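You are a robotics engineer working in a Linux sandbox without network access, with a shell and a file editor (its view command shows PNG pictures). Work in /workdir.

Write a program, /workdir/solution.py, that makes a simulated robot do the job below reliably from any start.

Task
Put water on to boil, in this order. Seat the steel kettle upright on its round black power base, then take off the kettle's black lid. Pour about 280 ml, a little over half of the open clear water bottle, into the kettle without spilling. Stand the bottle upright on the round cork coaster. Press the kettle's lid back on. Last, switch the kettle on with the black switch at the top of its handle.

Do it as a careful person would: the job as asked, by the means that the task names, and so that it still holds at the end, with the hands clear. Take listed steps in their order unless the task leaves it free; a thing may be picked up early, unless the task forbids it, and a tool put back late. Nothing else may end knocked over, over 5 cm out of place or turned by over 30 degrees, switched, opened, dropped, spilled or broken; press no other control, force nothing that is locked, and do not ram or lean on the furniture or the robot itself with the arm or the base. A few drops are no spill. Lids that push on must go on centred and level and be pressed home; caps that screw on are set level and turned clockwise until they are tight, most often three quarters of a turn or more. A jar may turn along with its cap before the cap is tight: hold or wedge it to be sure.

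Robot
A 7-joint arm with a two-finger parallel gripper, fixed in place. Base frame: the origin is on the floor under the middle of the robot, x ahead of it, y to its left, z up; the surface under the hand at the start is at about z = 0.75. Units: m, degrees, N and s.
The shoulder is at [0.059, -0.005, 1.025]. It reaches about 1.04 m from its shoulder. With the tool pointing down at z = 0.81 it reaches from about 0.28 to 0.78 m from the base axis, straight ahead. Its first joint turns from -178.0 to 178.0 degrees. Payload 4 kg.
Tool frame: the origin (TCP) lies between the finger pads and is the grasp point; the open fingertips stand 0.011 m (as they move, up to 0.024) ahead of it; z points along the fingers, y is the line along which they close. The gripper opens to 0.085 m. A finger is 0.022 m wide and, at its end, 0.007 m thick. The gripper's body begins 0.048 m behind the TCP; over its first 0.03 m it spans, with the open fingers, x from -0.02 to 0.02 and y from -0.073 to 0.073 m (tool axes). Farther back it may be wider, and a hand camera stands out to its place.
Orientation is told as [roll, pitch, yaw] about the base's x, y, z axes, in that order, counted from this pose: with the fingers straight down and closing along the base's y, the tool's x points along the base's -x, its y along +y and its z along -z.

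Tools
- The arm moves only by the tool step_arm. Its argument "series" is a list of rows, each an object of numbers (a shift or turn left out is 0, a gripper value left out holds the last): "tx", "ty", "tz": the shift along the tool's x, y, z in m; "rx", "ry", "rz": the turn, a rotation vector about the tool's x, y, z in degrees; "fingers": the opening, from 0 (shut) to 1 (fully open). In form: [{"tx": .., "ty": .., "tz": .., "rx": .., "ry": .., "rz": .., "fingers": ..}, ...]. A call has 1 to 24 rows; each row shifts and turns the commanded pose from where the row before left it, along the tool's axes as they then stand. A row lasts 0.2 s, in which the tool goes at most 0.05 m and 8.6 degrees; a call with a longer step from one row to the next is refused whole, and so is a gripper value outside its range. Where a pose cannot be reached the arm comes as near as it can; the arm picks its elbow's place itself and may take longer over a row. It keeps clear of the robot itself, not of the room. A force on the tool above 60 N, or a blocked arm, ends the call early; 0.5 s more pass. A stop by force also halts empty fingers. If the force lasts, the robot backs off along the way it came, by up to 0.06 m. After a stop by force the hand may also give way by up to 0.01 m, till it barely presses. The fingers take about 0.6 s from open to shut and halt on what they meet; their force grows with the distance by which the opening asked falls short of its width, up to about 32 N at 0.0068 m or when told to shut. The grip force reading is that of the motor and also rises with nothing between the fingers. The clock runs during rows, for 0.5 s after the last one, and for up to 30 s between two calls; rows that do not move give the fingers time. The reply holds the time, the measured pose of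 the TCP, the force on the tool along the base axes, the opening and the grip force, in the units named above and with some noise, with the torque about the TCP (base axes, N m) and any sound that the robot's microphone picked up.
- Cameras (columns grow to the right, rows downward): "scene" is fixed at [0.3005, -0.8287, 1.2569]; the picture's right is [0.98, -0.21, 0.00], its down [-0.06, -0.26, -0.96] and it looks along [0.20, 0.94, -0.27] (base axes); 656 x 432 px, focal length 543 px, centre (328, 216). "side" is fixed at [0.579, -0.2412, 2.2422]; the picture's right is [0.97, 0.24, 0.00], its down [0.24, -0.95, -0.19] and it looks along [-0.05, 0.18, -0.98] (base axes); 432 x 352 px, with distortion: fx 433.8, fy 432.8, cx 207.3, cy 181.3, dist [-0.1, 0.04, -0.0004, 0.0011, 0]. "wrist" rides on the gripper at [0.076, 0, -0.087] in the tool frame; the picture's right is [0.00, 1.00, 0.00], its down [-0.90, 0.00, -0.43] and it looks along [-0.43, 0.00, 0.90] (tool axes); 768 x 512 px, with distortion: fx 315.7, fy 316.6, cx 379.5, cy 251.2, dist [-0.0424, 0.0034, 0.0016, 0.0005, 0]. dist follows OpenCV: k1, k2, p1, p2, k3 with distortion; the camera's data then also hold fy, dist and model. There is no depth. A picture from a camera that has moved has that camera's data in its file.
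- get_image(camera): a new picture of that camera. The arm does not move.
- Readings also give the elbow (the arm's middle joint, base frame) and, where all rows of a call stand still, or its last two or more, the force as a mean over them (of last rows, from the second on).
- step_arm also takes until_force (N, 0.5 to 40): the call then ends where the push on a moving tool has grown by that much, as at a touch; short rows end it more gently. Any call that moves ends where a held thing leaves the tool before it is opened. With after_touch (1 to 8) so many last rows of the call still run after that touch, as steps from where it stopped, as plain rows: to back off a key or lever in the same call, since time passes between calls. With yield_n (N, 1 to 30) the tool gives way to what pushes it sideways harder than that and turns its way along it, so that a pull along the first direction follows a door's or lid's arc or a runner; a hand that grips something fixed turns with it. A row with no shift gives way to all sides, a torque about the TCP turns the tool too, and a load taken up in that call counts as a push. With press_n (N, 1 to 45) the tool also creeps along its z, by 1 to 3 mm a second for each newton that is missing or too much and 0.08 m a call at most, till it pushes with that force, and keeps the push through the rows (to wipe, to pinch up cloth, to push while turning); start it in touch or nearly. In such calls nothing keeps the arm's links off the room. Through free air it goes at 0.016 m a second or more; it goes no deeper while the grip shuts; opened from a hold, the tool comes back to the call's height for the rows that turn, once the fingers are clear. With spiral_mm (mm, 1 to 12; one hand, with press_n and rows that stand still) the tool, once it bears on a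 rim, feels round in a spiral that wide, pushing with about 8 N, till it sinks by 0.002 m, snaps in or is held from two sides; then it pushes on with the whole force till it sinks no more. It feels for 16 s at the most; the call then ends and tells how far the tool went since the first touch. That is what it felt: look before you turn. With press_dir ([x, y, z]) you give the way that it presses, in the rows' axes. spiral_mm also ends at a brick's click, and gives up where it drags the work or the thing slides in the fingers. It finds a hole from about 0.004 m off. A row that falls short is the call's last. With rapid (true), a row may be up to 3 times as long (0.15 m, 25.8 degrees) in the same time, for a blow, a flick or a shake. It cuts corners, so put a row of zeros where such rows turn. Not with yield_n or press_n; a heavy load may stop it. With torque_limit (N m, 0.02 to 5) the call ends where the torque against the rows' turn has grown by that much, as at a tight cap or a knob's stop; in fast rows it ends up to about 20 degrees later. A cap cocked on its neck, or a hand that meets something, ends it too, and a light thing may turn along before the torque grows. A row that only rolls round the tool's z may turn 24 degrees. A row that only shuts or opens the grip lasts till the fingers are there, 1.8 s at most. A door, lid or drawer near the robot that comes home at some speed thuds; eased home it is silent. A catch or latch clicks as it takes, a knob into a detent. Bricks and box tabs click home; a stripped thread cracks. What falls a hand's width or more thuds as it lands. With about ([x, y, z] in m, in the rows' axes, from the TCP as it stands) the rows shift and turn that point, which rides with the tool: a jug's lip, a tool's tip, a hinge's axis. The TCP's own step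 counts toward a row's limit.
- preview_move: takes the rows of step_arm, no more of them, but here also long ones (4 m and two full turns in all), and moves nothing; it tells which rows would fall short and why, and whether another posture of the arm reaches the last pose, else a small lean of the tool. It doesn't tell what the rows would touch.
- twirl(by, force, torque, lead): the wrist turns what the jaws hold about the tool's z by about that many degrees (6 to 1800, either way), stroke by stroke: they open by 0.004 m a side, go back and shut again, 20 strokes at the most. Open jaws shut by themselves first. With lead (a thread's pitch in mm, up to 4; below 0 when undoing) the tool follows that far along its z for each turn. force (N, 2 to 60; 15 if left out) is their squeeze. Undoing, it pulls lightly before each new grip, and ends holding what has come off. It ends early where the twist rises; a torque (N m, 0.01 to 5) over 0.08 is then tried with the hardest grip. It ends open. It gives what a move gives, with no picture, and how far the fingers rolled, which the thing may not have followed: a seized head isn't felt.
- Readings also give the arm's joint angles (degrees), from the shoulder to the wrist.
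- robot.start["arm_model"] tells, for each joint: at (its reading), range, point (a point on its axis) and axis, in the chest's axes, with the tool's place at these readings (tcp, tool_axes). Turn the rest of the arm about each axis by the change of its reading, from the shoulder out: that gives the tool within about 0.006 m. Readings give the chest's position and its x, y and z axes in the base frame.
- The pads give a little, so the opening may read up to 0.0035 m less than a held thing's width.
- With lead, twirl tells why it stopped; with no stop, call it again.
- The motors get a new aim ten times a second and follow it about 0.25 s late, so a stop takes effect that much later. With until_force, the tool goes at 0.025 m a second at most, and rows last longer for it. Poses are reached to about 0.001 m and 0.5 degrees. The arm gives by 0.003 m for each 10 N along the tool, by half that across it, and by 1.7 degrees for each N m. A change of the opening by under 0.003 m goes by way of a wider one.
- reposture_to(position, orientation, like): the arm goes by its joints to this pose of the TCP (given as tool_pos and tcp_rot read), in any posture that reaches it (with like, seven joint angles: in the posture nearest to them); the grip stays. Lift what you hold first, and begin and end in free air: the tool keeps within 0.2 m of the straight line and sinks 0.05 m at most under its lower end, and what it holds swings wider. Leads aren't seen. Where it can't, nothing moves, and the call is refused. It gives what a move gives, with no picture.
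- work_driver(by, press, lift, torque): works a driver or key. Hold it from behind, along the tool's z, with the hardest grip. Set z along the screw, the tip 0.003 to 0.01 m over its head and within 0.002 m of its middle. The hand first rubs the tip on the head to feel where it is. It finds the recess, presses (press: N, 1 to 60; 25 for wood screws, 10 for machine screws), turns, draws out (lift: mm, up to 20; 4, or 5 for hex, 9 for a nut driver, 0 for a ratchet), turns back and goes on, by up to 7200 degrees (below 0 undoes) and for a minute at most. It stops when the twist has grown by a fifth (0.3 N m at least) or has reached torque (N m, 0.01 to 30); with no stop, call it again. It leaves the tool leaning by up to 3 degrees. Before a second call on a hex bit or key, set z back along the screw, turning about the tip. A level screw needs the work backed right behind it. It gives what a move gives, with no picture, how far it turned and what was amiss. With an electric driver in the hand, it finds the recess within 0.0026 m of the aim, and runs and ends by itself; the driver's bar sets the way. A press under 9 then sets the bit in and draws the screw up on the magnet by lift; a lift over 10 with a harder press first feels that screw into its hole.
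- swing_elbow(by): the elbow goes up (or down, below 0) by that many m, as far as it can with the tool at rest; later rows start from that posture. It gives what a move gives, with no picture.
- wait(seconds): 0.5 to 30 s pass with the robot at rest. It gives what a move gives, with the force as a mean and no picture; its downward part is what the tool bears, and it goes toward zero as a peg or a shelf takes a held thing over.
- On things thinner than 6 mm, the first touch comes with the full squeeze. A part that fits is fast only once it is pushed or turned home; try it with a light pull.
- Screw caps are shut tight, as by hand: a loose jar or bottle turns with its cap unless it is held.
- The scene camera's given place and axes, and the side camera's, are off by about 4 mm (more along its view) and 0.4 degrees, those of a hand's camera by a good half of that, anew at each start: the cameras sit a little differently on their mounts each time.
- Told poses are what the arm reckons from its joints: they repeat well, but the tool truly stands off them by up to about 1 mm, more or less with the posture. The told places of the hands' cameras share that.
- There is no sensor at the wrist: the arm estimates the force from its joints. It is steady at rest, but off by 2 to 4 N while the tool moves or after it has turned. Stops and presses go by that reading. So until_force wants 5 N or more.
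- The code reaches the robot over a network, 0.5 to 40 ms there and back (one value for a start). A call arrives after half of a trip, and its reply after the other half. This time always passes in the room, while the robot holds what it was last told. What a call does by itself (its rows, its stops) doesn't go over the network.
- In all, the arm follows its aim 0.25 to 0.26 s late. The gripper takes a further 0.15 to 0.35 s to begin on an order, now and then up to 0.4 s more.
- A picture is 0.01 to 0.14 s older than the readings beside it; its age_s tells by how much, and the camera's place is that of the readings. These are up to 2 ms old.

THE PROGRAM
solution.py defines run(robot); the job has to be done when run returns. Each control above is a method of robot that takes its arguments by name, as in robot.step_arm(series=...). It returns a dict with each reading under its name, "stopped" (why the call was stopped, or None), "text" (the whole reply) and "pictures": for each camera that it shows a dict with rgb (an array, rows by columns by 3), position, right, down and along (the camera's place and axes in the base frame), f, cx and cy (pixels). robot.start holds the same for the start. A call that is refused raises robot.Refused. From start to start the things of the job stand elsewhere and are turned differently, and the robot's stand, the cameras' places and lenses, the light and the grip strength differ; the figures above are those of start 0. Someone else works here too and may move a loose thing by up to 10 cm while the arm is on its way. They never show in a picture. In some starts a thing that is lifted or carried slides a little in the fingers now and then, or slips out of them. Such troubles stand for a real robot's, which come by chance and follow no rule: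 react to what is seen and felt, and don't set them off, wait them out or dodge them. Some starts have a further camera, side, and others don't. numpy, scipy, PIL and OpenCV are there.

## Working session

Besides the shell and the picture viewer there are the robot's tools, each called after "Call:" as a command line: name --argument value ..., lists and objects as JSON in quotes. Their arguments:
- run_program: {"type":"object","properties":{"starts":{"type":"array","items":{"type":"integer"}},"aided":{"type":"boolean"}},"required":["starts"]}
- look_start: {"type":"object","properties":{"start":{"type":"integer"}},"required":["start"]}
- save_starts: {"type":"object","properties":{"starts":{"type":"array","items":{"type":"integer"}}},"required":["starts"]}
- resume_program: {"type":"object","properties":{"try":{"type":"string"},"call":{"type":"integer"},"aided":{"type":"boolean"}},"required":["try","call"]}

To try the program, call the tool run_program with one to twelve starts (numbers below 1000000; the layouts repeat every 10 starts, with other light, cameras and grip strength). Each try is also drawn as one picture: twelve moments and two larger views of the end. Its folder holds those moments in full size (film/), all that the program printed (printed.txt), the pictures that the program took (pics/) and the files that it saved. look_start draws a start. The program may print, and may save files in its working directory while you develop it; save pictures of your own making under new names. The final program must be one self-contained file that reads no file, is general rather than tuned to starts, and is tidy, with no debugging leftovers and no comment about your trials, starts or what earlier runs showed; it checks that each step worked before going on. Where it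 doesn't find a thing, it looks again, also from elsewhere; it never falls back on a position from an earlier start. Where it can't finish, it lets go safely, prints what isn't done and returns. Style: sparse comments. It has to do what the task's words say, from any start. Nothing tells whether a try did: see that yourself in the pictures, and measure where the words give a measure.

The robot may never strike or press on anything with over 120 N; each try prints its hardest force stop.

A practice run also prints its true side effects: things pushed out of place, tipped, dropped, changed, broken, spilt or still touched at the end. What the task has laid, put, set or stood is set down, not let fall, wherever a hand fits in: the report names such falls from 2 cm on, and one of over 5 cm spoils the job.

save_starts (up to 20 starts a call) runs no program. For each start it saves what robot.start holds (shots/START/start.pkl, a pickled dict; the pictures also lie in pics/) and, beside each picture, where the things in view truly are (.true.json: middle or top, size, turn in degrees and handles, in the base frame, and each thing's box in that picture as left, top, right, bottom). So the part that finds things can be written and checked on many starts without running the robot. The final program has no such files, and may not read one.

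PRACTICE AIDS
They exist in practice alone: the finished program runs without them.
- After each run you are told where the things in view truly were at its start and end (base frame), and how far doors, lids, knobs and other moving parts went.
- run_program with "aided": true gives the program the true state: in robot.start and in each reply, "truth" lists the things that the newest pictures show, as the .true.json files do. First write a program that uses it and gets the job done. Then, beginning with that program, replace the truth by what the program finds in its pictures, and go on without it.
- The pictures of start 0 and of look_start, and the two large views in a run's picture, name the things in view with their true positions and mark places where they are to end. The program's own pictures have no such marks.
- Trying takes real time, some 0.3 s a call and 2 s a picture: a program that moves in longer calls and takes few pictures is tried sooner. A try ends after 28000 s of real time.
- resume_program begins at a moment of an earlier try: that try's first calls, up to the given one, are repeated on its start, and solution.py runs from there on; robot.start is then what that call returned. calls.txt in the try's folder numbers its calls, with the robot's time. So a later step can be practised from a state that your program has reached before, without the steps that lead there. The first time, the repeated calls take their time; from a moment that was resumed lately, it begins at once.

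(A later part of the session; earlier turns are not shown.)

View /workdir/v/scene.png

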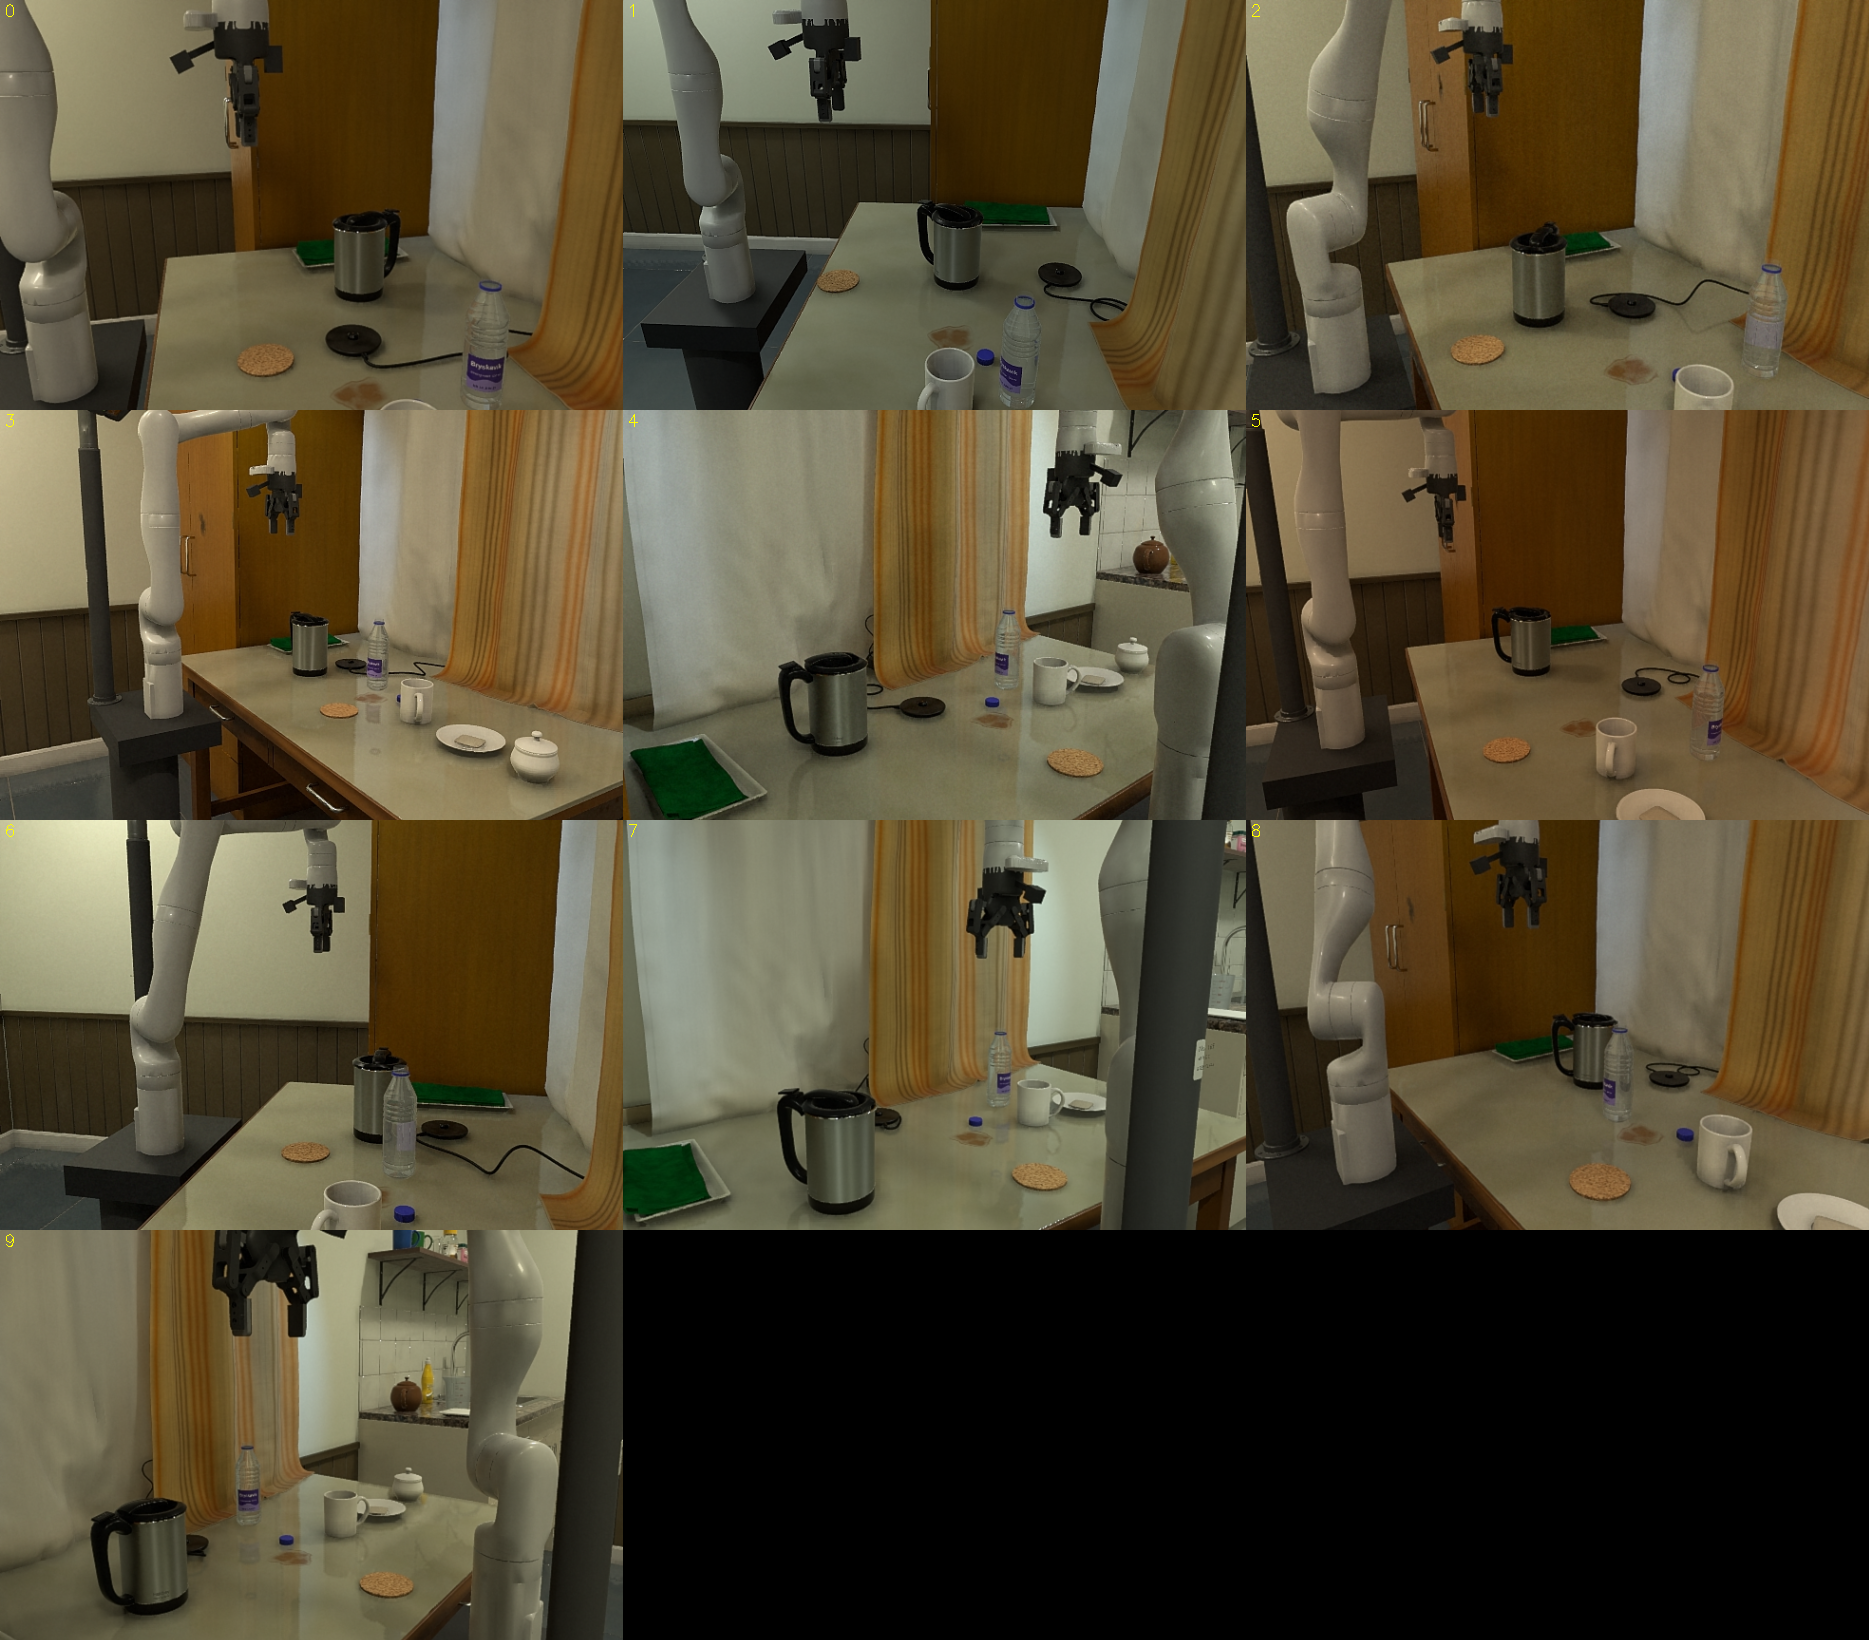

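View /workdir/v/wrist.png

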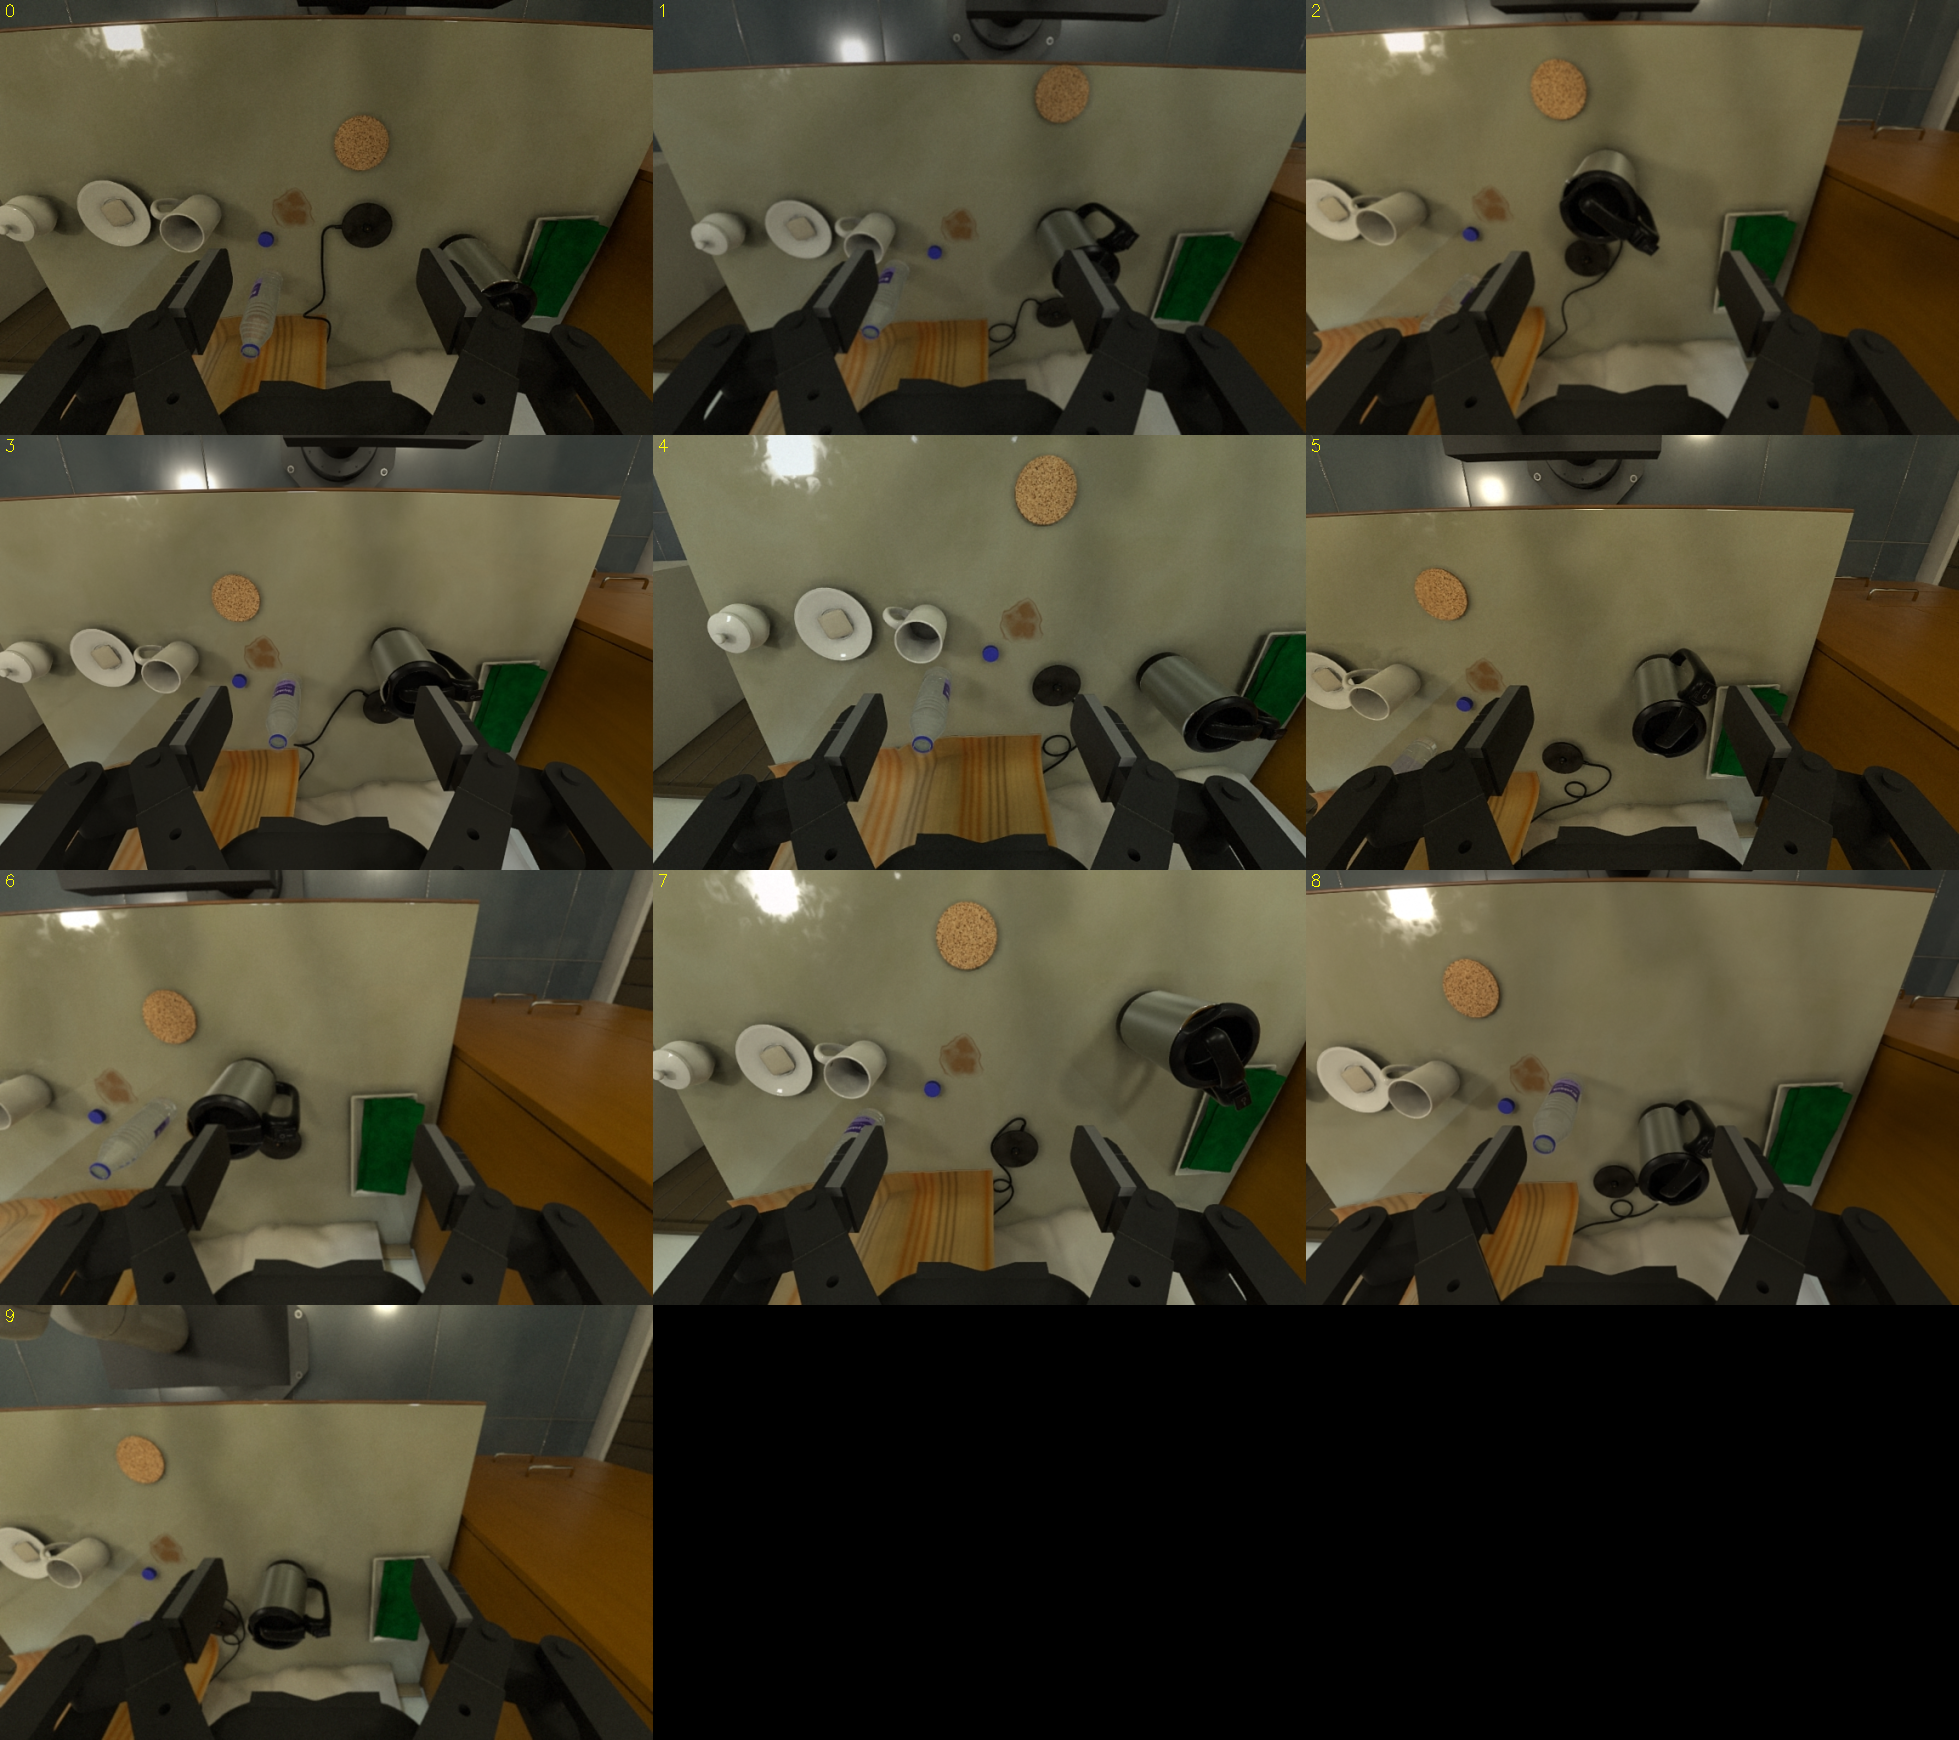

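View /workdir/v/side.png

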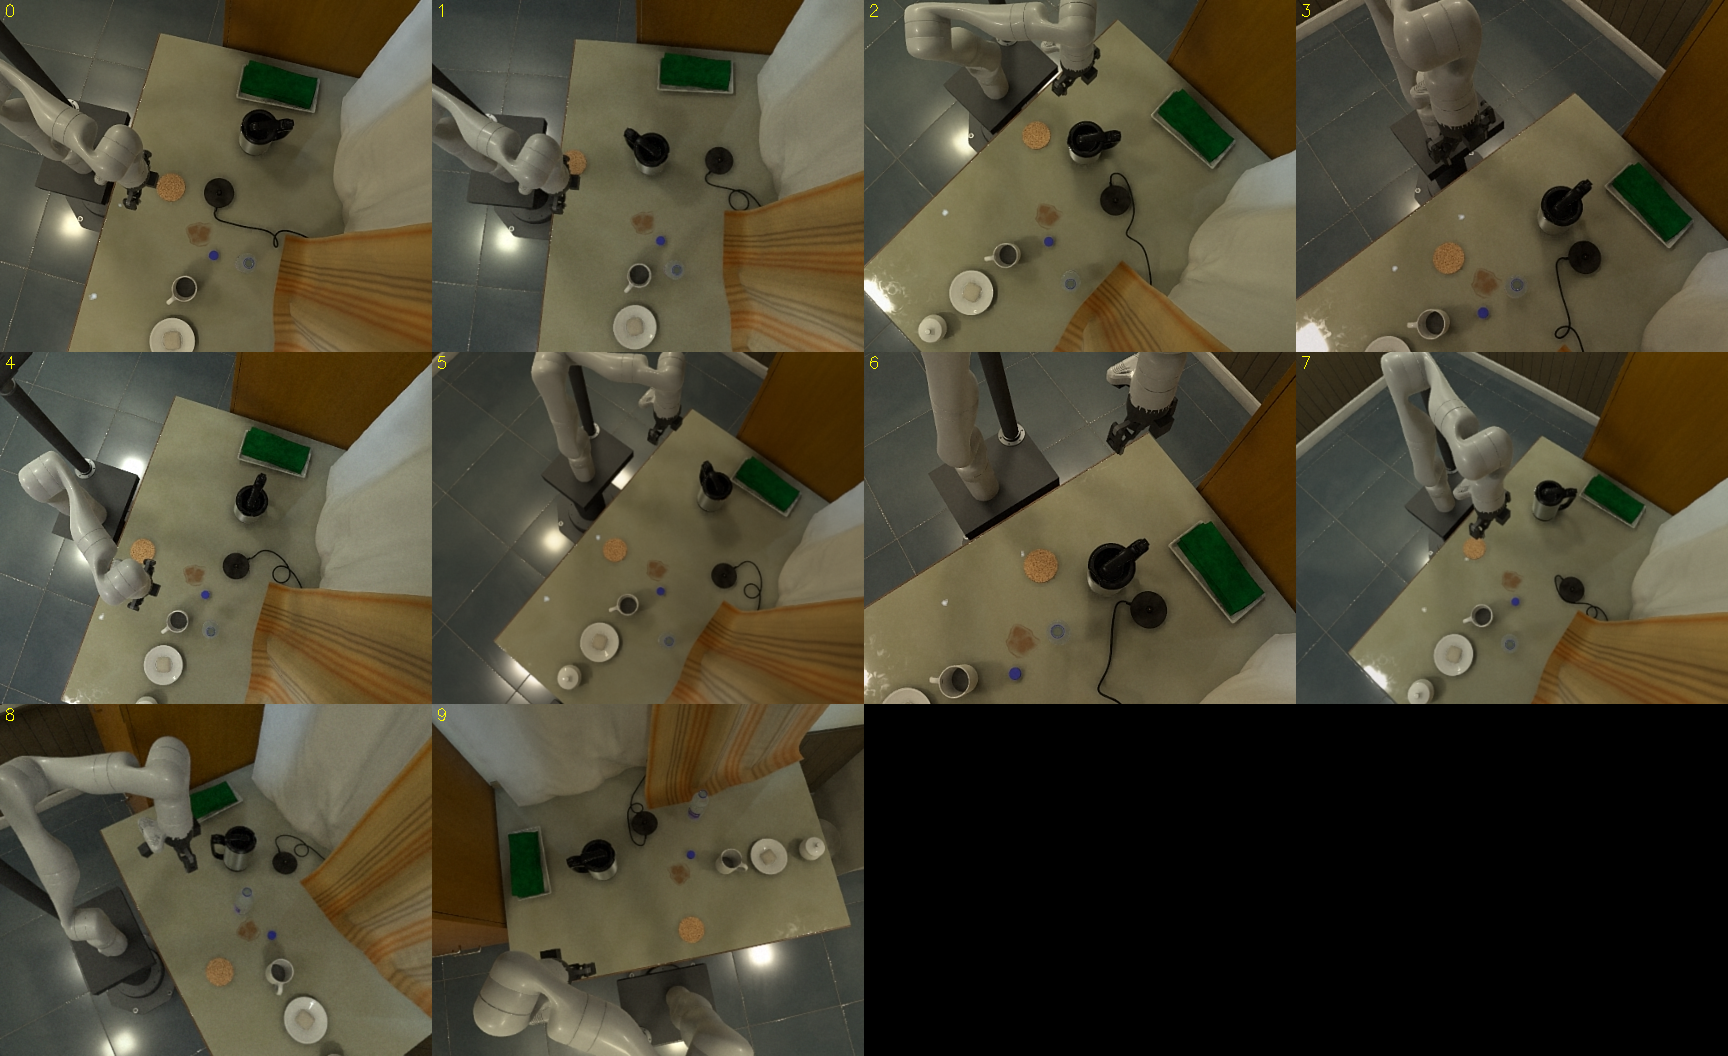

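```bash
cd /workdir; python3 -c "
import pickle,json
for i in range(20):
    d=pickle.load(open(f'shots/{i}/start.pkl','rb'))
    T={}
    for c in ['scene','wrist','side']:
        for t in json.load(open(f'shots/{i}/pics/000_{c}.true.json'))['things']:
            T[t['name']+('T' if 'top' in t else '')]=t
    print(i,d['tool_pos'],d['tcp_rot'],d['chest position'],[ (k,v['position'].round(2).tolist(),v['rgb'].shape[:2],v['f']) for k,v in d['pictures'].items() if k!='side'], 'side' in d['pictures'])
    if i<11:
      for k,t in T.items():
        if k!='coasterT': print('    ',k,t.get('centre',t.get('top')),t.get('size'),t.get('yaw'),t.get('foot_top_z'),t.get('handles'),t.get('pivot'))
"
```

```text
0 [0.3659, -0.0869, 1.1618] [0.0, 0.0, 0.0] [0.0, -0.0, 1.0249] [('scene', [0.3, -0.83, 1.26], (432, 656), 543.3), ('wrist', [0.29, -0.09, 1.25], (512, 768), 315.7)] True
     steel kettle [0.661, 0.225, 0.839] [0.168, 0.113, 0.179] 20.0 [0.75, 0.928] [[0.729, 0.25, 0.855]] None
     kettle baseT [0.557, 0.003, 0.763] [0.02, 0.02] -155.0 None None None
     water bottle [0.695, -0.211, 0.854] [0.061, 0.058, 0.209] -24.0 [0.75, 0.959] None None
     kettle switch [0.723, 0.248, 0.93] None None None [[0.732, 0.251, 0.931]] [0.709, 0.243, 0.929]
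     coaster [0.39, -0.017, 0.753] [0.1, 0.1, 0.006] 99.0 [0.75, 0.756] None None
1 [0.358, -0.1165, 1.202] [0.0, 0.0, 0.0] [0.0001, -0.0, 1.0249] [('scene', [0.59, -0.96, 1.39], (432, 656), 515.0), ('wrist', [0.28, -0.12, 1.29], (512, 768), 315.7)] True
     steel kettle [0.557, 0.095, 0.839] [0.168, 0.113, 0.179] 148.0 [0.75, 0.928] [[0.495, 0.134, 0.855]] None
     kettle baseT [0.833, 0.102, 0.763] [0.02, 0.02] 167.0 None None None
     water bottle [0.689, -0.306, 0.854] [0.061, 0.058, 0.209] -54.0 [0.75, 0.959] None None
     kettle switch [0.501, 0.13, 0.93] None None None [[0.493, 0.135, 0.931]] [0.513, 0.122, 0.929]
     kettle lid [0.578, 0.081, 0.912] [0.114, 0.119, 0.052] 148.0 [0.886, 0.938] [[0.578, 0.081, 0.93]] None
2 [0.3635, 0.0984, 1.1896] [0.0, 0.0, -0.1] [0.0001, 0.0, 1.0249] [('scene', [0.08, -0.87, 1.28], (432, 656), 543.3), ('wrist', [0.29, 0.1, 1.28], (512, 768), 315.7)] True
     steel kettle [0.472, 0.077, 0.839] [0.168, 0.113, 0.179] 51.0 [0.75, 0.928] [[0.518, 0.134, 0.855]] None
     kettle baseT [0.654, 0.001, 0.763] [0.02, 0.02] 81.0 None None None
     water bottle [0.73, -0.296, 0.854] [0.061, 0.058, 0.209] 161.0 [0.75, 0.959] None None
     kettle switch [0.513, 0.129, 0.93] None None None [[0.519, 0.136, 0.931]] [0.504, 0.118, 0.929]
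     kettle lid [0.456, 0.058, 0.912] [0.114, 0.119, 0.052] 51.0 [0.886, 0.938] [[0.456, 0.057, 0.93]] None
3 [0.3709, -0.0619, 1.2093] [0.0, 0.0, -0.1] [-0.0, 0.0, 1.0248] [('scene', [-0.35, -1.39, 1.27], (432, 656), 593.5), ('wrist', [0.3, -0.06, 1.3], (512, 768), 315.7)] True
     steel kettle [0.56, 0.127, 0.839] [0.168, 0.113, 0.179] 90.0 [0.75, 0.928] [[0.56, 0.2, 0.855]] None
     kettle baseT [0.714, 0.091, 0.763] [0.02, 0.02] 166.0 None None None
     water bottle [0.645, -0.14, 0.854] [0.061, 0.058, 0.209] -72.0 [0.75, 0.959] None None
     kettle switch [0.56, 0.193, 0.93] None None None [[0.56, 0.203, 0.931]] [0.56, 0.179, 0.929]
     kettle lid [0.56, 0.102, 0.912] [0.114, 0.119, 0.052] 90.0 [0.886, 0.938] [[0.56, 0.102, 0.93]] None
4 [0.4191, -0.1893, 1.1628] [0.0, -0.2, 0.0] [0.0001, 0.0, 1.0247] [('scene', [-0.23, 0.69, 1.24], (432, 656), 568.6), ('wrist', [0.34, -0.19, 1.25], (512, 768), 315.7)] True
     steel kettle [0.644, 0.242, 0.839] [0.168, 0.113, 0.179] 85.0 [0.75, 0.928] [[0.65, 0.315, 0.855]] None
     kettle baseT [0.668, -0.015, 0.763] [0.02, 0.02] -20.0 None None None
     water bottle [0.649, -0.271, 0.854] [0.061, 0.058, 0.209] 173.0 [0.75, 0.959] None None
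     kettle switch [0.65, 0.308, 0.93] None None None [[0.651, 0.318, 0.931]] [0.649, 0.294, 0.929]
     mug [0.515, -0.3, 0.797] [0.116, 0.078, 0.095] -125.0 [0.75, 0.845] [[0.484, -0.344, 0.805]] None
     bottle cap [0.59, -0.16, 0.757] [0.032, 0.032, 0.014] -90.0 [0.75, 0.763] None None
     coaster [0.298, -0.078, 0.753] [0.1, 0.1, 0.006] -96.0 [0.75, 0.756] None None
5 [0.3391, 0.1648, 1.1614] [0.0, 0.0, 0.0] [-0.0002, 0.0, 1.0248] [('scene', [0.14, -1.23, 1.36], (432, 656), 593.5), ('wrist', [0.26, 0.17, 1.25], (512, 768), 315.7)] True
     steel kettle [0.545, 0.243, 0.839] [0.168, 0.113, 0.179] 151.0 [0.75, 0.928] [[0.481, 0.278, 0.855]] None
     kettle baseT [0.805, -0.001, 0.763] [0.02, 0.02] 5.0 None None None
     water bottle [0.771, -0.349, 0.854] [0.061, 0.058, 0.209] 27.0 [0.75, 0.959] None None
     kettle switch [0.487, 0.275, 0.93] None None None [[0.479, 0.279, 0.931]] [0.5, 0.268, 0.929]
     kettle lid [0.567, 0.231, 0.912] [0.114, 0.119, 0.052] 151.0 [0.886, 0.938] [[0.567, 0.231, 0.93]] None
6 [0.3502, 0.2978, 1.1619] [0.0, 0.0, 0.0] [0.0002, -0.0001, 1.0247] [('scene', [0.64, -1.06, 1.2], (432, 656), 593.5), ('wrist', [0.27, 0.3, 1.25], (512, 768), 315.7)] True
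     steel kettle [0.51, 0.177, 0.839] [0.168, 0.113, 0.179] 90.0 [0.75, 0.928] [[0.51, 0.25, 0.855]] None
     kettle baseT [0.654, 0.196, 0.763] [0.02, 0.02] 150.0 None None None
     water bottle [0.569, -0.049, 0.854] [0.061, 0.058, 0.209] 132.0 [0.75, 0.959] None None
     kettle switch [0.51, 0.243, 0.93] None None None [[0.51, 0.253, 0.931]] [0.51, 0.229, 0.929]
     kettle lid [0.51, 0.152, 0.912] [0.114, 0.119, 0.052] 90.0 [0.886, 0.938] [[0.51, 0.152, 0.93]] None
7 [0.4185, -0.0698, 1.1618] [0.0, 0.0, 0.0] [-0.0002, 0.0, 1.0247] [('scene', [-0.28, 0.56, 1.18], (432, 656), 515.7), ('wrist', [0.34, -0.07, 1.25], (512, 768), 315.7)] True
     steel kettle [0.47, 0.264, 0.839] [0.168, 0.113, 0.179] 40.0 [0.75, 0.928] [[0.526, 0.311, 0.855]] None
     kettle baseT [0.744, 0.02, 0.763] [0.02, 0.02] 99.0 None None None
     water bottle [0.664, -0.299, 0.854] [0.061, 0.058, 0.209] -86.0 [0.75, 0.959] None None
     kettle switch [0.521, 0.307, 0.93] None None None [[0.528, 0.313, 0.931]] [0.51, 0.297, 0.929]
     kettle lid [0.451, 0.248, 0.912] [0.114, 0.119, 0.052] 40.0 [0.886, 0.938] [[0.451, 0.248, 0.93]] None
     coaster [0.313, -0.086, 0.753] [0.1, 0.1, 0.006] -166.0 [0.75, 0.756] None None
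     mug [0.515, -0.3, 0.797] [0.116, 0.078, 0.095] -125.0 [0.75, 0.845] [[0.484, -0.344, 0.805]] None
     bottle cap [0.59, -0.16, 0.757] [0.032, 0.032, 0.014] -90.0 [0.75, 0.763] None None
8 [0.3764, -0.0032, 1.1615] [0.0, 0.0, 0.2] [0.0001, 0.0, 1.0247] [('scene', [-0.08, -0.77, 1.17], (432, 656), 468.7), ('wrist', [0.3, -0.0, 1.25], (512, 768), 315.7)] True
     steel kettle [0.616, 0.09, 0.839] [0.168, 0.113, 0.179] 149.0 [0.75, 0.928] [[0.554, 0.127, 0.855]] None
     kettle baseT [0.806, -0.034, 0.763] [0.02, 0.02] 10.0 None None None
     water bottle [0.541, -0.118, 0.854] [0.061, 0.058, 0.209] -108.0 [0.75, 0.959] None None
     kettle switch [0.56, 0.124, 0.93] None None None [[0.552, 0.129, 0.931]] [0.572, 0.116, 0.929]
     kettle lid [0.638, 0.077, 0.912] [0.114, 0.119, 0.052] 149.0 [0.886, 0.938] [[0.638, 0.077, 0.93]] None
9 [0.2489, 0.2818, 1.2139] [0.0, 0.0, 0.0] [-0.0001, 0.0001, 1.0248] [('scene', [-0.14, 0.73, 1.19], (432, 656), 555.9), ('wrist', [0.17, 0.28, 1.3], (512, 768), 315.7)] True
     steel kettle [0.602, 0.217, 0.839] [0.168, 0.113, 0.179] 93.0 [0.75, 0.928] [[0.598, 0.29, 0.855]] None
     kettle baseT [0.754, -0.004, 0.763] [0.02, 0.02] 105.0 None None None
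     water bottle [0.75, -0.208, 0.854] [0.061, 0.058, 0.209] -138.0 [0.75, 0.959] None None
     kettle switch [0.598, 0.283, 0.93] None None None [[0.598, 0.293, 0.931]] [0.599, 0.269, 0.929]
10 [0.3755, -0.0295, 1.1617] [0.0, -0.1, 0.0] [0.0, -0.0001, 1.0248] [('scene', [0.87, -0.69, 1.37], (432, 656), 431.8), ('wrist', [0.3, -0.03, 1.25], (512, 768), 315.7)] True
     steel kettle [0.661, 0.225, 0.839] [0.168, 0.113, 0.179] 20.0 [0.75, 0.928] [[0.729, 0.25, 0.855]] None
     kettle baseT [0.557, 0.003, 0.763] [0.02, 0.02] -155.0 None None None
     water bottle [0.695, -0.211, 0.854] [0.061, 0.058, 0.209] -24.0 [0.75, 0.959] None None
     kettle switch [0.723, 0.248, 0.93] None None None [[0.732, 0.251, 0.931]] [0.709, 0.243, 0.929]
     coaster [0.39, -0.017, 0.753] [0.1, 0.1, 0.006] 99.0 [0.75, 0.756] None None
     kettle lid [0.637, 0.217, 0.912] [0.114, 0.119, 0.052] 20.0 [0.886, 0.938] [[0.637, 0.217, 0.93]] None
     kettle base [0.557, 0.003, 0.761] [0.106, 0.106, 0.022] -78.0 [0.75, 0.771] None None
11 [0.2715, 0.2596, 1.1621] [0.0, 0.1, -0.2] [-0.0, 0.0001, 1.0249] [('scene', [-0.02, -0.79, 1.39], (432, 656), 583.6), ('wrist', [0.2, 0.26, 1.25], (512, 768), 315.7)] True
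12 [0.2774, -0.2534, 1.2003] [0.1, 0.0, 0.0] [0.0002, -0.0, 1.0247] [('scene', [0.19, -0.92, 1.24], (432, 656), 582.1), ('wrist', [0.2, -0.25, 1.29], (512, 768), 315.7)] True
13 [0.3498, 0.1385, 1.1622] [-0.1, -0.1, -0.1] [-0.0, 0.0, 1.0248] [('scene', [-0.22, -1.43, 1.41], (432, 656), 593.5), ('wrist', [0.27, 0.14, 1.25], (512, 768), 315.7)] True
14 [0.252, 0.2794, 1.1618] [0.0, 0.0, 0.0] [0.0001, -0.0, 1.0246] [('scene', [0.8, -0.82, 1.17], (432, 656), 536.4), ('wrist', [0.18, 0.28, 1.25], (512, 768), 315.7)] True
15 [0.3734, 0.0472, 1.1881] [0.0, 0.0, 0.0] [-0.0001, 0.0001, 1.0249] [('scene', [-0.33, -1.0, 1.31], (432, 656), 593.5), ('wrist', [0.3, 0.05, 1.28], (512, 768), 315.7)] True
16 [0.4247, -0.0963, 1.1621] [0.0, 0.0, -0.2] [-0.0, -0.0002, 1.0248] [('scene', [0.15, 0.81, 1.34], (432, 656), 549.0), ('wrist', [0.35, -0.1, 1.25], (512, 768), 315.7)] True
17 [0.3715, 0.0601, 1.1618] [0.0, 0.0, 0.0] [0.0001, -0.0002, 1.025] [('scene', [-0.16, 0.62, 1.36], (432, 656), 543.3), ('wrist', [0.3, 0.06, 1.25], (512, 768), 315.7)] True
18 [0.3777, 0.263, 1.1619] [0.1, 0.0, 0.0] [0.0, -0.0, 1.0248] [('scene', [-0.07, -0.69, 1.32], (432, 656), 420.2), ('wrist', [0.3, 0.26, 1.25], (512, 768), 315.7)] True
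19 [0.3728, -0.0473, 1.162] [0.1, 0.0, 0.1] [-0.0, -0.0001, 1.0248] [('scene', [-0.4, 0.9, 1.44], (432, 656), 593.5), ('wrist', [0.3, -0.05, 1.25], (512, 768), 315.7)] True
```

```bash
cd /workdir; cat > lib0.py <<'E'
import numpy as np, cv2, pickle, time
from scipy.spatial.transform import Rotation as Rot
R0=np.diag([-1.,1,-1])
def rmat(rpy): return Rot.from_euler('xyz',rpy,degrees=True).as_matrix()@R0
def rpy(R): return Rot.from_matrix(R@R0).as_euler('xyz',degrees=True)
def Rz(a): return Rot.from_euler('z',a,degrees=True).as_matrix()
def Ry(a): return Rot.from_euler('y',a,degrees=True).as_matrix()
def Rx(a): return Rot.from_euler('x',a,degrees=True).as_matrix()
def dirv(a): return np.array([np.cos(np.radians(a)),np.sin(np.radians(a)),0])
Z=np.array([0,0,1.])
class Arm:
    def __init__(s,robot):
        s.r=robot; s.truth={}; s.take(robot.start)
    def take(s,o):
        s.o=o; s.p=np.array(o['tool_pos']); s.R=rmat(o['tcp_rot'])
        tr=o.get('truth')
        if tr:
            if isinstance(tr,dict): tr=tr.get('things',tr)
            for t in tr:
                s.truth[t['name']+('T' if 'top' in t else '')]=t
        return o
    def say(s,tag=''):
        o=s.o
        print(tag,'t',o['t'],'p',o['tool_pos'],'r',o['tcp_rot'],'F',o['wrist_force'],'T',o['torque'],'w',o['gripper_width'],o['finger_force'],'q',o['joint angles'],'stop',o['stopped'],o.get('sound',''))
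    def rows(s,p,R,v=0.04,w=8,p0=None,Ra=None):
        p0=s.p if p0 is None else p0; Ra=s.R if Ra is None else Ra
        rv=Rot.from_matrix(Ra.T@R).as_rotvec(degrees=True)
        n=max(1,int(np.ceil(max(np.linalg.norm(p-p0)/v,np.linalg.norm(rv)/w))))
        out=[]
        for i in range(n):
            Ri=Ra@Rot.from_rotvec(rv*i/n,degrees=True).as_matrix()
            d=Ri.T@(p-p0)/n
            out.append(dict(zip(['tx','ty','tz','rx','ry','rz'],map(float,[*d,*(rv/n)]))))
        return out
    def go(s,p,R=None,v=0.04,w=8,**k):
        rows=s.rows(np.array(p,float),s.R if R is None else R,v,w)
        for i in range(0,len(rows),24):
            s.take(s.r.step_arm(series=rows[i:i+24],**k))
            if s.o['stopped']: break
        return s.o
    def grip(s,f):
        return s.take(s.r.step_arm(series=[{'fingers':float(f)}]))
    def pic(s,c='wrist'):
        o=s.r.get_image(camera=c)
        if 'tool_pos' in o: s.take(o)
        return o['pictures'][c]
    def wait(s,t=0.5): return s.take(s.r.wait(seconds=t))
E
cat lib0.py > solution.py; cat >> solution.py <<'E'
def run(robot):
    a=Arm(robot)
    print(robot.start.get('truth'))
    print([x for x in dir(robot) if not x.startswith('_')])
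    k=a.truth['steel kettle']; yaw=k['yaw']; c=np.array(k['centre'])-0.025*dirv(yaw); c[2]=0.93
    t0=time.time()
    o=a.go(c+[0,0,0.15],rmat([0,0,0])); print(o['text'],o.keys(),o['pictures'].keys(),time.time()-t0)
    o=robot.get_image(camera='wrist'); print(o['text'],o.keys(),time.time()-t0)
    a.go(c+[0.01,0,0.06],rmat([0,0,0]));a.say();a.pic()
    a.go(c+[0.05,0,0.08],rmat([0,25,0]));a.say();a.pic()
    a.go(c+[0.0,0,0.06],rmat([0,0,-90]));a.say();a.pic()
    a.go(c+[0.0,0,0.08],rmat([0,0,0]));a.say()
    a.go(c+[-0.12,0.02,0.08],rmat([0,0,0]));a.say()
    a.go(c+[-0.12,0.02,-0.06],rmat([0,-25,0]));a.say();a.pic()
    a.go(c+[-0.12,0.02,0.1],rmat([0,0,0]));a.say()
    b=np.array(a.truth['kettle baseT']['top'])
    a.go(b+[0,0,0.28],rmat([0,0,-90]));a.say();a.pic()
    a.go(b+[0.02,0,0.08],rmat([0,0,-90]));a.say();a.pic()
    a.go(b+[0,0,0.28],rmat([0,0,-90]));a.say()
    w=np.array(a.truth['water bottle']['centre']);w[2]=0.96
    a.go(w+[0,0,0.07],rmat([0,0,0]));a.say();a.pic()
    a.go(w+[-0.14,0,0.07],rmat([0,0,0]));a.say()
    a.go(w+[-0.12,0,-0.06],rmat([0,-25,0]));a.say();a.pic()
E
```

```text
(no output)
```

Call:
run_program --starts '[4]' --aided true

```text
start 4: the program ran to its end; ended at 20 s after 23 calls; force stops 0; side effects: none; picture: runs/002_start4/film.png
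truly, at the start (base frame, m): steel kettle middle [0.644, 0.242, 0.839], turned 85.0 degrees; kettle base top [0.668, -0.015, 0.763], turned -20.0 degrees; water bottle middle [0.649, -0.271, 0.854], turned 173.0 degrees; coaster top [0.298, -0.078, 0.756], turned -96.0 degrees; kettle switch middle [0.65, 0.308, 0.93], turned to 0.0 degrees (shut 0.0, open 14.0); mug middle [0.515, -0.3, 0.797], turned -125.0 degrees; bottle cap middle [0.59, -0.16, 0.757], turned -90.0 degrees; coaster middle [0.298, -0.078, 0.753], turned -96.0 degrees
truly, at the end (base frame, m): steel kettle middle [0.644, 0.242, 0.839], turned 85.0 degrees; kettle base top [0.668, -0.015, 0.763], turned -20.0 degrees; water bottle middle [0.649, -0.271, 0.854], turned 173.0 degrees; coaster top [0.298, -0.078, 0.756], turned -96.0 degrees; kettle switch middle [0.65, 0.308, 0.93], turned to 0.0 degrees (shut 0.0, open 14.0); mug middle [0.515, -0.3, 0.797], turned -125.0 degrees; bottle cap middle [0.59, -0.16, 0.757], turned -90.0 degrees; tea bag middle [0.525, -0.465, 0.761]; saucer middle [0.525, -0.465, 0.76], turned -90.0 degrees; sundries drawer middle [0.397, -0.352, 0.638], slid to 0.0 (shut 0.0, open 0.31); kettle base middle [0.668, -0.015, 0.761], turned 57.0 degrees; coaster middle [0.298, -0.078, 0.753], turned -96.0 degrees; sugar bowl lid middle [0.52, -0.635, 0.826], turned -90.0 degrees; sugar bowl middle [0.52, -0.635, 0.782], turned -90.0 degrees
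truly, parts that move: kettle switch turns from 0 (shut) to 14 (open) degrees: 0 at the start, 0 to 0 on the way, 0 at the end; sundries drawer slides from 0 (shut) to 310 (open) mm: 0 at the start, 0 to 0 on the way, 0 at the end
inger_force', 'joint angles', 'elbow', 'out of reach, approached as far as the arm can', "joints allow a turn about the tool's z of", 'chest position', 'chest axes', 'truth', 'pictures']) dict_keys([]) 2.3359158039093018
taken dict_keys(['stopped', 'text', 'taken', 'truth', 'pictures']) 3.4176669120788574
 t 4.9 p [0.6519, 0.2177, 0.99] r [0.0, 0.0, 0.0] F [0.1, -1.3, 2.4] T [0.18, 0.09, 0.08] w 0.0853 0.1 q [41.2, 62.6, 86.2, 43.5, -67.9, 107.1, -175.3] stop None 
 t 5.8 p [0.6542, 0.2176, 0.9908] r [-0.2, 1.0, 0.1] F [0.1, 0.5, 1.5] T [-0.15, 0.15, 0.04] w 0.0853 0.1 q [39.6, 66.3, 96.7, 40.1, -78.7, 113.1, -175.8] stop None 
 t 6.7 p [0.6532, 0.2168, 0.9907] r [0.2, 0.7, -0.4] F [-0.2, -1.3, 1.1] T [0.06, 0.11, 0.14] w 0.0853 0.0 q [39.6, 69.4, 106.8, 41.5, -88.2, 117.0, -175.1] stop None 
 t 7.5 p [0.6414, 0.2169, 1.0105] r [-0.1, 0.3, -0.4] F [-0.4, 0.2, 0.5] T [-0.07, 0.1, 0.12] w 0.0853 0.0 q [41.2, 67.7, 107.6, 43.2, -86.3, 118.1, -174.0] stop None 
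 t 8.8 p [0.5211, 0.2368, 1.0092] r [0.1, -0.5, 0.0] F [-0.1, 0.0, 1.1] T [-0.03, 0.17, 0.04] w 0.0853 0.0 q [64.5, 59.4, 100.9, 75.0, -62.3, 106.3, -162.5] stop None 
 t 10.1 p [0.5223, 0.2369, 0.8702] r [-0.3, -24.6, 0.6] F [-0.6, 0.3, 1.1] T [-0.22, 0.0, 0.09] w 0.0853 0.0 q [82.3, 75.3, 102.8, 112.1, -84.8, 75.1, -146.0] stop None 
 t 11.4 p [0.5205, 0.2372, 1.0298] r [0.0, -0.1, -0.1] F [-0.2, -0.4, 0.9] T [0.01, 0.11, -0.1] w 0.0853 0.1 q [63.7, 57.7, 100.8, 71.6, -61.2, 108.5, -164.2] stop None 
 t 12.5 p [0.5549, 0.1766, 1.0326] r [0.3, -0.2, -21.3] F [-0.2, -0.4, 0.5] T [0.09, 0.07, -0.01] w 0.0853 0.0 q [53.2, 64.3, 111.8, 69.7, -71.3, 117.5, -175.2] stop None 
 t 13.3 p [0.5567, 0.1721, 1.0281] r [0.3, -0.1, -22.2] F [-1.4, -0.6, 0.7] T [0.1, -0.05, 0.09] w 0.0853 0.0 q [52.8, 64.7, 111.5, 70.2, -71.3, 117.0, -175.5] stop None 
 t 14.0 p [0.5568, 0.1703, 1.0283] r [0.3, -0.2, -22.7] F [-0.2, -0.7, 0.9] T [0.05, 0.07, 0.11] w 0.0853 0.0 q [52.7, 64.6, 111.5, 70.4, -71.2, 117.0, -175.6] stop None 
 t 17.1 p [0.6504, -0.2705, 1.0292] r [0.2, 0.0, 0.4] F [-0.6, -0.6, 0.5] T [-0.02, -0.05, 0.11] w 0.0853 0.0 q [-12.8, 60.5, 77.5, 24.2, -66.4, 112.0, -141.4] stop None 
 t 18.7 p [0.5088, -0.2705, 1.03] r [-0.1, -0.2, -0.1] F [0.6, -0.5, 1.3] T [0.03, 0.21, 0.13] w 0.0853 0.1 q [4.1, 46.6, 79.9, 70.3, -46.2, 96.2, -115.3] stop None 
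 t 20.1 p [0.5289, -0.2713, 0.9004] r [0.1, -24.9, -0.2] F [-0.6, -0.3, 2.1] T [0.0, -0.05, 0.15] w 0.0853 0.1 q [3.0, 44.0, 68.2, 105.4, -73.7, 63.3, -85.3] stop None
```

```bash
cd /workdir/runs/002_start4; ls . pics film; head -c 5000 printed.txt | cut -c1-1500 | tail -n +2 | head -24; cat calls.txt | cut -c1-200 | head -12; cat pics/*wrist.json | head -c 600
```

```text
.:
calls.txt
film
film.png
pics
printed.txt
solution.py

film:
00_0s.png
01_0s.png
02_6s.png
03_6s.png
04_6s.png
05_11s.png
06_11s.png
07_17s.png
08_17s.png
09_17s.png
10_20s.png
11_20s.png

pics:
000_scene.json
000_scene.png
000_side.json
000_side.png
000_wrist.json
000_wrist.png
002_wrist.json
002_wrist.png
004_wrist.json
004_wrist.png
007_wrist.json
007_wrist.png
009_wrist.json
009_wrist.png
013_wrist.json
013_wrist.png
017_wrist.json
017_wrist.png
019_wrist.json
019_wrist.png
023_wrist.json
023_wrist.png
026_wrist.json
026_wrist.png
['Refused', 'start']
t: 3.8
tool_pos: [0.6265, 0.1911, 1.0837]
tcp_rot: [0.0, -0.1, 0.0]
wrist_force: [0.5, 0.0, 0.4]
torque: [-0.04, 0.2, -0.14]
gripper_width: 0.0853
finger_force: 0.0
joint angles: [38.4, 56.5, 92.9, 37.0, -70.3, 117.7, -175.5]
elbow: [0.345, 0.2103, 1.252]
out of reach, approached as far as the arm can: row 12 (row 12: joint 6, 7 at its end (1 is at the shoulder); short by 0.031 m and 0.0 degrees)
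joints allow a turn about the tool's z of: [0.0, -360.0]
chest position: [0.0001, 0.0, 1.0247]
chest axes: [[1.0, 0.0, 0.0], [0.0, 1.0, 0.0], [0.0, 0.0, 1.0]] dict_keys(['stopped', 'text', 't', 'tool_pos', 'tcp_rot', 'wrist_force', 'torque', 'gripper_width', 'finger_force', 'joint angles', 'elbow', 'out of reach, approached as far as the arm can', "joints allow a turn about the tool's z of", 'chest position', 'chest axes', 'truth', 'pictures']) dict_keys([]) 2.3359158039093018
taken dict_keys(['stopped', 'text', 'taken', 'truth', 'pictures']) 3.4176669120788574
 t 4.9 p [0.6519, 0.2177, 0.99] r [0.0, 0.0, 0.0] F [0.1, -1.3, 2.4] T [0.18, 0.09, 0.08] w 0.0853 0.1 q [41.2, 62.6, 86.2, 43.5, -67.9, 107.1, -175.3] stop None 
 t 5.8 p [0.6542, 0.2176, 0.9908] r [-0.2, 1.0, 0.1] F [0.1, 0.5, 1.5] T [-0.15, 0.15, 0.04] w 0.0853 0.1 q [39.6, 66.3, 96.7, 40.1, -78.7, 113.1, -175.8] stop None 
 t 6.7 p [0.6532, 0.2168, 0.9907] r [0.2, 0.7, -0.4] F [-0.2, -1.3, 1.1] T [0.06, 0.11, 0.14] w 0.0853 0.0 q [39.6, 69.4, 106.8, 41.5, -88.2, 117.0, -175.1] stop None 
 t 7.5 p [0.6414, 0.2169, 1.0105] r [-0.1, 0.3, -0.4] F [-0.4, 0.2, 0.5] T [-0.07, 0.1, 0.12] w 0.0853 0.0 q [41.2, 67.7, 107.6, 43.2, -86.3, 118.1, -174.0] stop None 
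 t 8.8 p [0.5211, 0.2368, 1.0092] r [0.1, -0.5, 0.0] F [-0.1, 0.0, 1.1] T [-0.03, 0.17, 0.04] w 0.0853 0.0 q [64.5, 59.4, 100.9, 75.0, -62.3, 106.3, -162.5] stop None 
 t 10.1 p [0.5223, 0.2369, 0.8702] r [-0.3, -24.6, 0.6] F [-0.6, 0.3, 1.1] T [-0.22, 0.0, 0.09] w 0.0853 0.0 q [82.3, 75.3, 102.8, 112.1, -84.8, 75.1, -146.0] stop None 
 t 11.4 p [0.5205, 0.2372, 1.0298] r [0.0, -0.1, -0.1] F [-0.2, -0.4, 0.9] T [0.01, 0.11, -0.1] w 0.0853 0.1 q [63.7, 57.7, 100.8, 71.6, -61.2, 108.5, -164.2] stop None 
 t 12.5 p [0.5549, 0.1766, 1.0326] r [0.3, -0.2, -21.3] F [-0.2, -0.4, 0.5] T [0.09, 0.07, -0.01] w 0.0853 0.0 q [53.2, 64.3, 111.8, 69.7, -71.3, 117.5, -175.2] stop None 
 t 13.3 p [0.5567, 0.1721, 1.0281] r [0.3, -0.1, -22.2] F [-1.4, -0.6, 0.7] T [0.1, -0.05, 0.09] w 0.0853 0.0 q [52.8, 64.7, 111.5, 70.2, -71.3, 117.0, -175.5] stop None 
1 3.8 s step_arm
2 3.8 s get_image
3 4.9 s step_arm
4 4.9 s get_image
5 5.8 s step_arm
6 5.8 s get_image
7 6.7 s step_arm
8 6.7 s get_image
9 7.5 s step_arm
10 8.8 s step_arm
11 10.1 s step_arm
12 10.1 s get_image
{"position": [0.3425, -0.1894, 1.2505], "right": [0.0008, 1.0, -0.0003], "down": [0.9013, -0.0006, 0.4332], "along": [0.4332, -0.0006, -0.9013], "f": 315.7, "cx": 379.5, "cy": 251.2, "fy": 316.6, "dist": [-0.0424, 0.0034, 0.0016, 0.0005, 0], "model": "radial", "age_s": 0.03}{"position": [0.5498, 0.1908, 1.1715], "right": [-0.0001, 1.0, 0.0007], "down": [0.9014, -0.0002, 0.433], "along": [0.433, 0.0007, -0.9014], "f": 315.7, "cx": 379.5, "cy": 251.2, "fy": 316.6, "dist": [-0.0424, 0.0034, 0.0016, 0.0005, 0], "model": "radial", "age_s": 0.025}{"position": [0.5756, 0.2174, 1.078], "right": [0.000
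```

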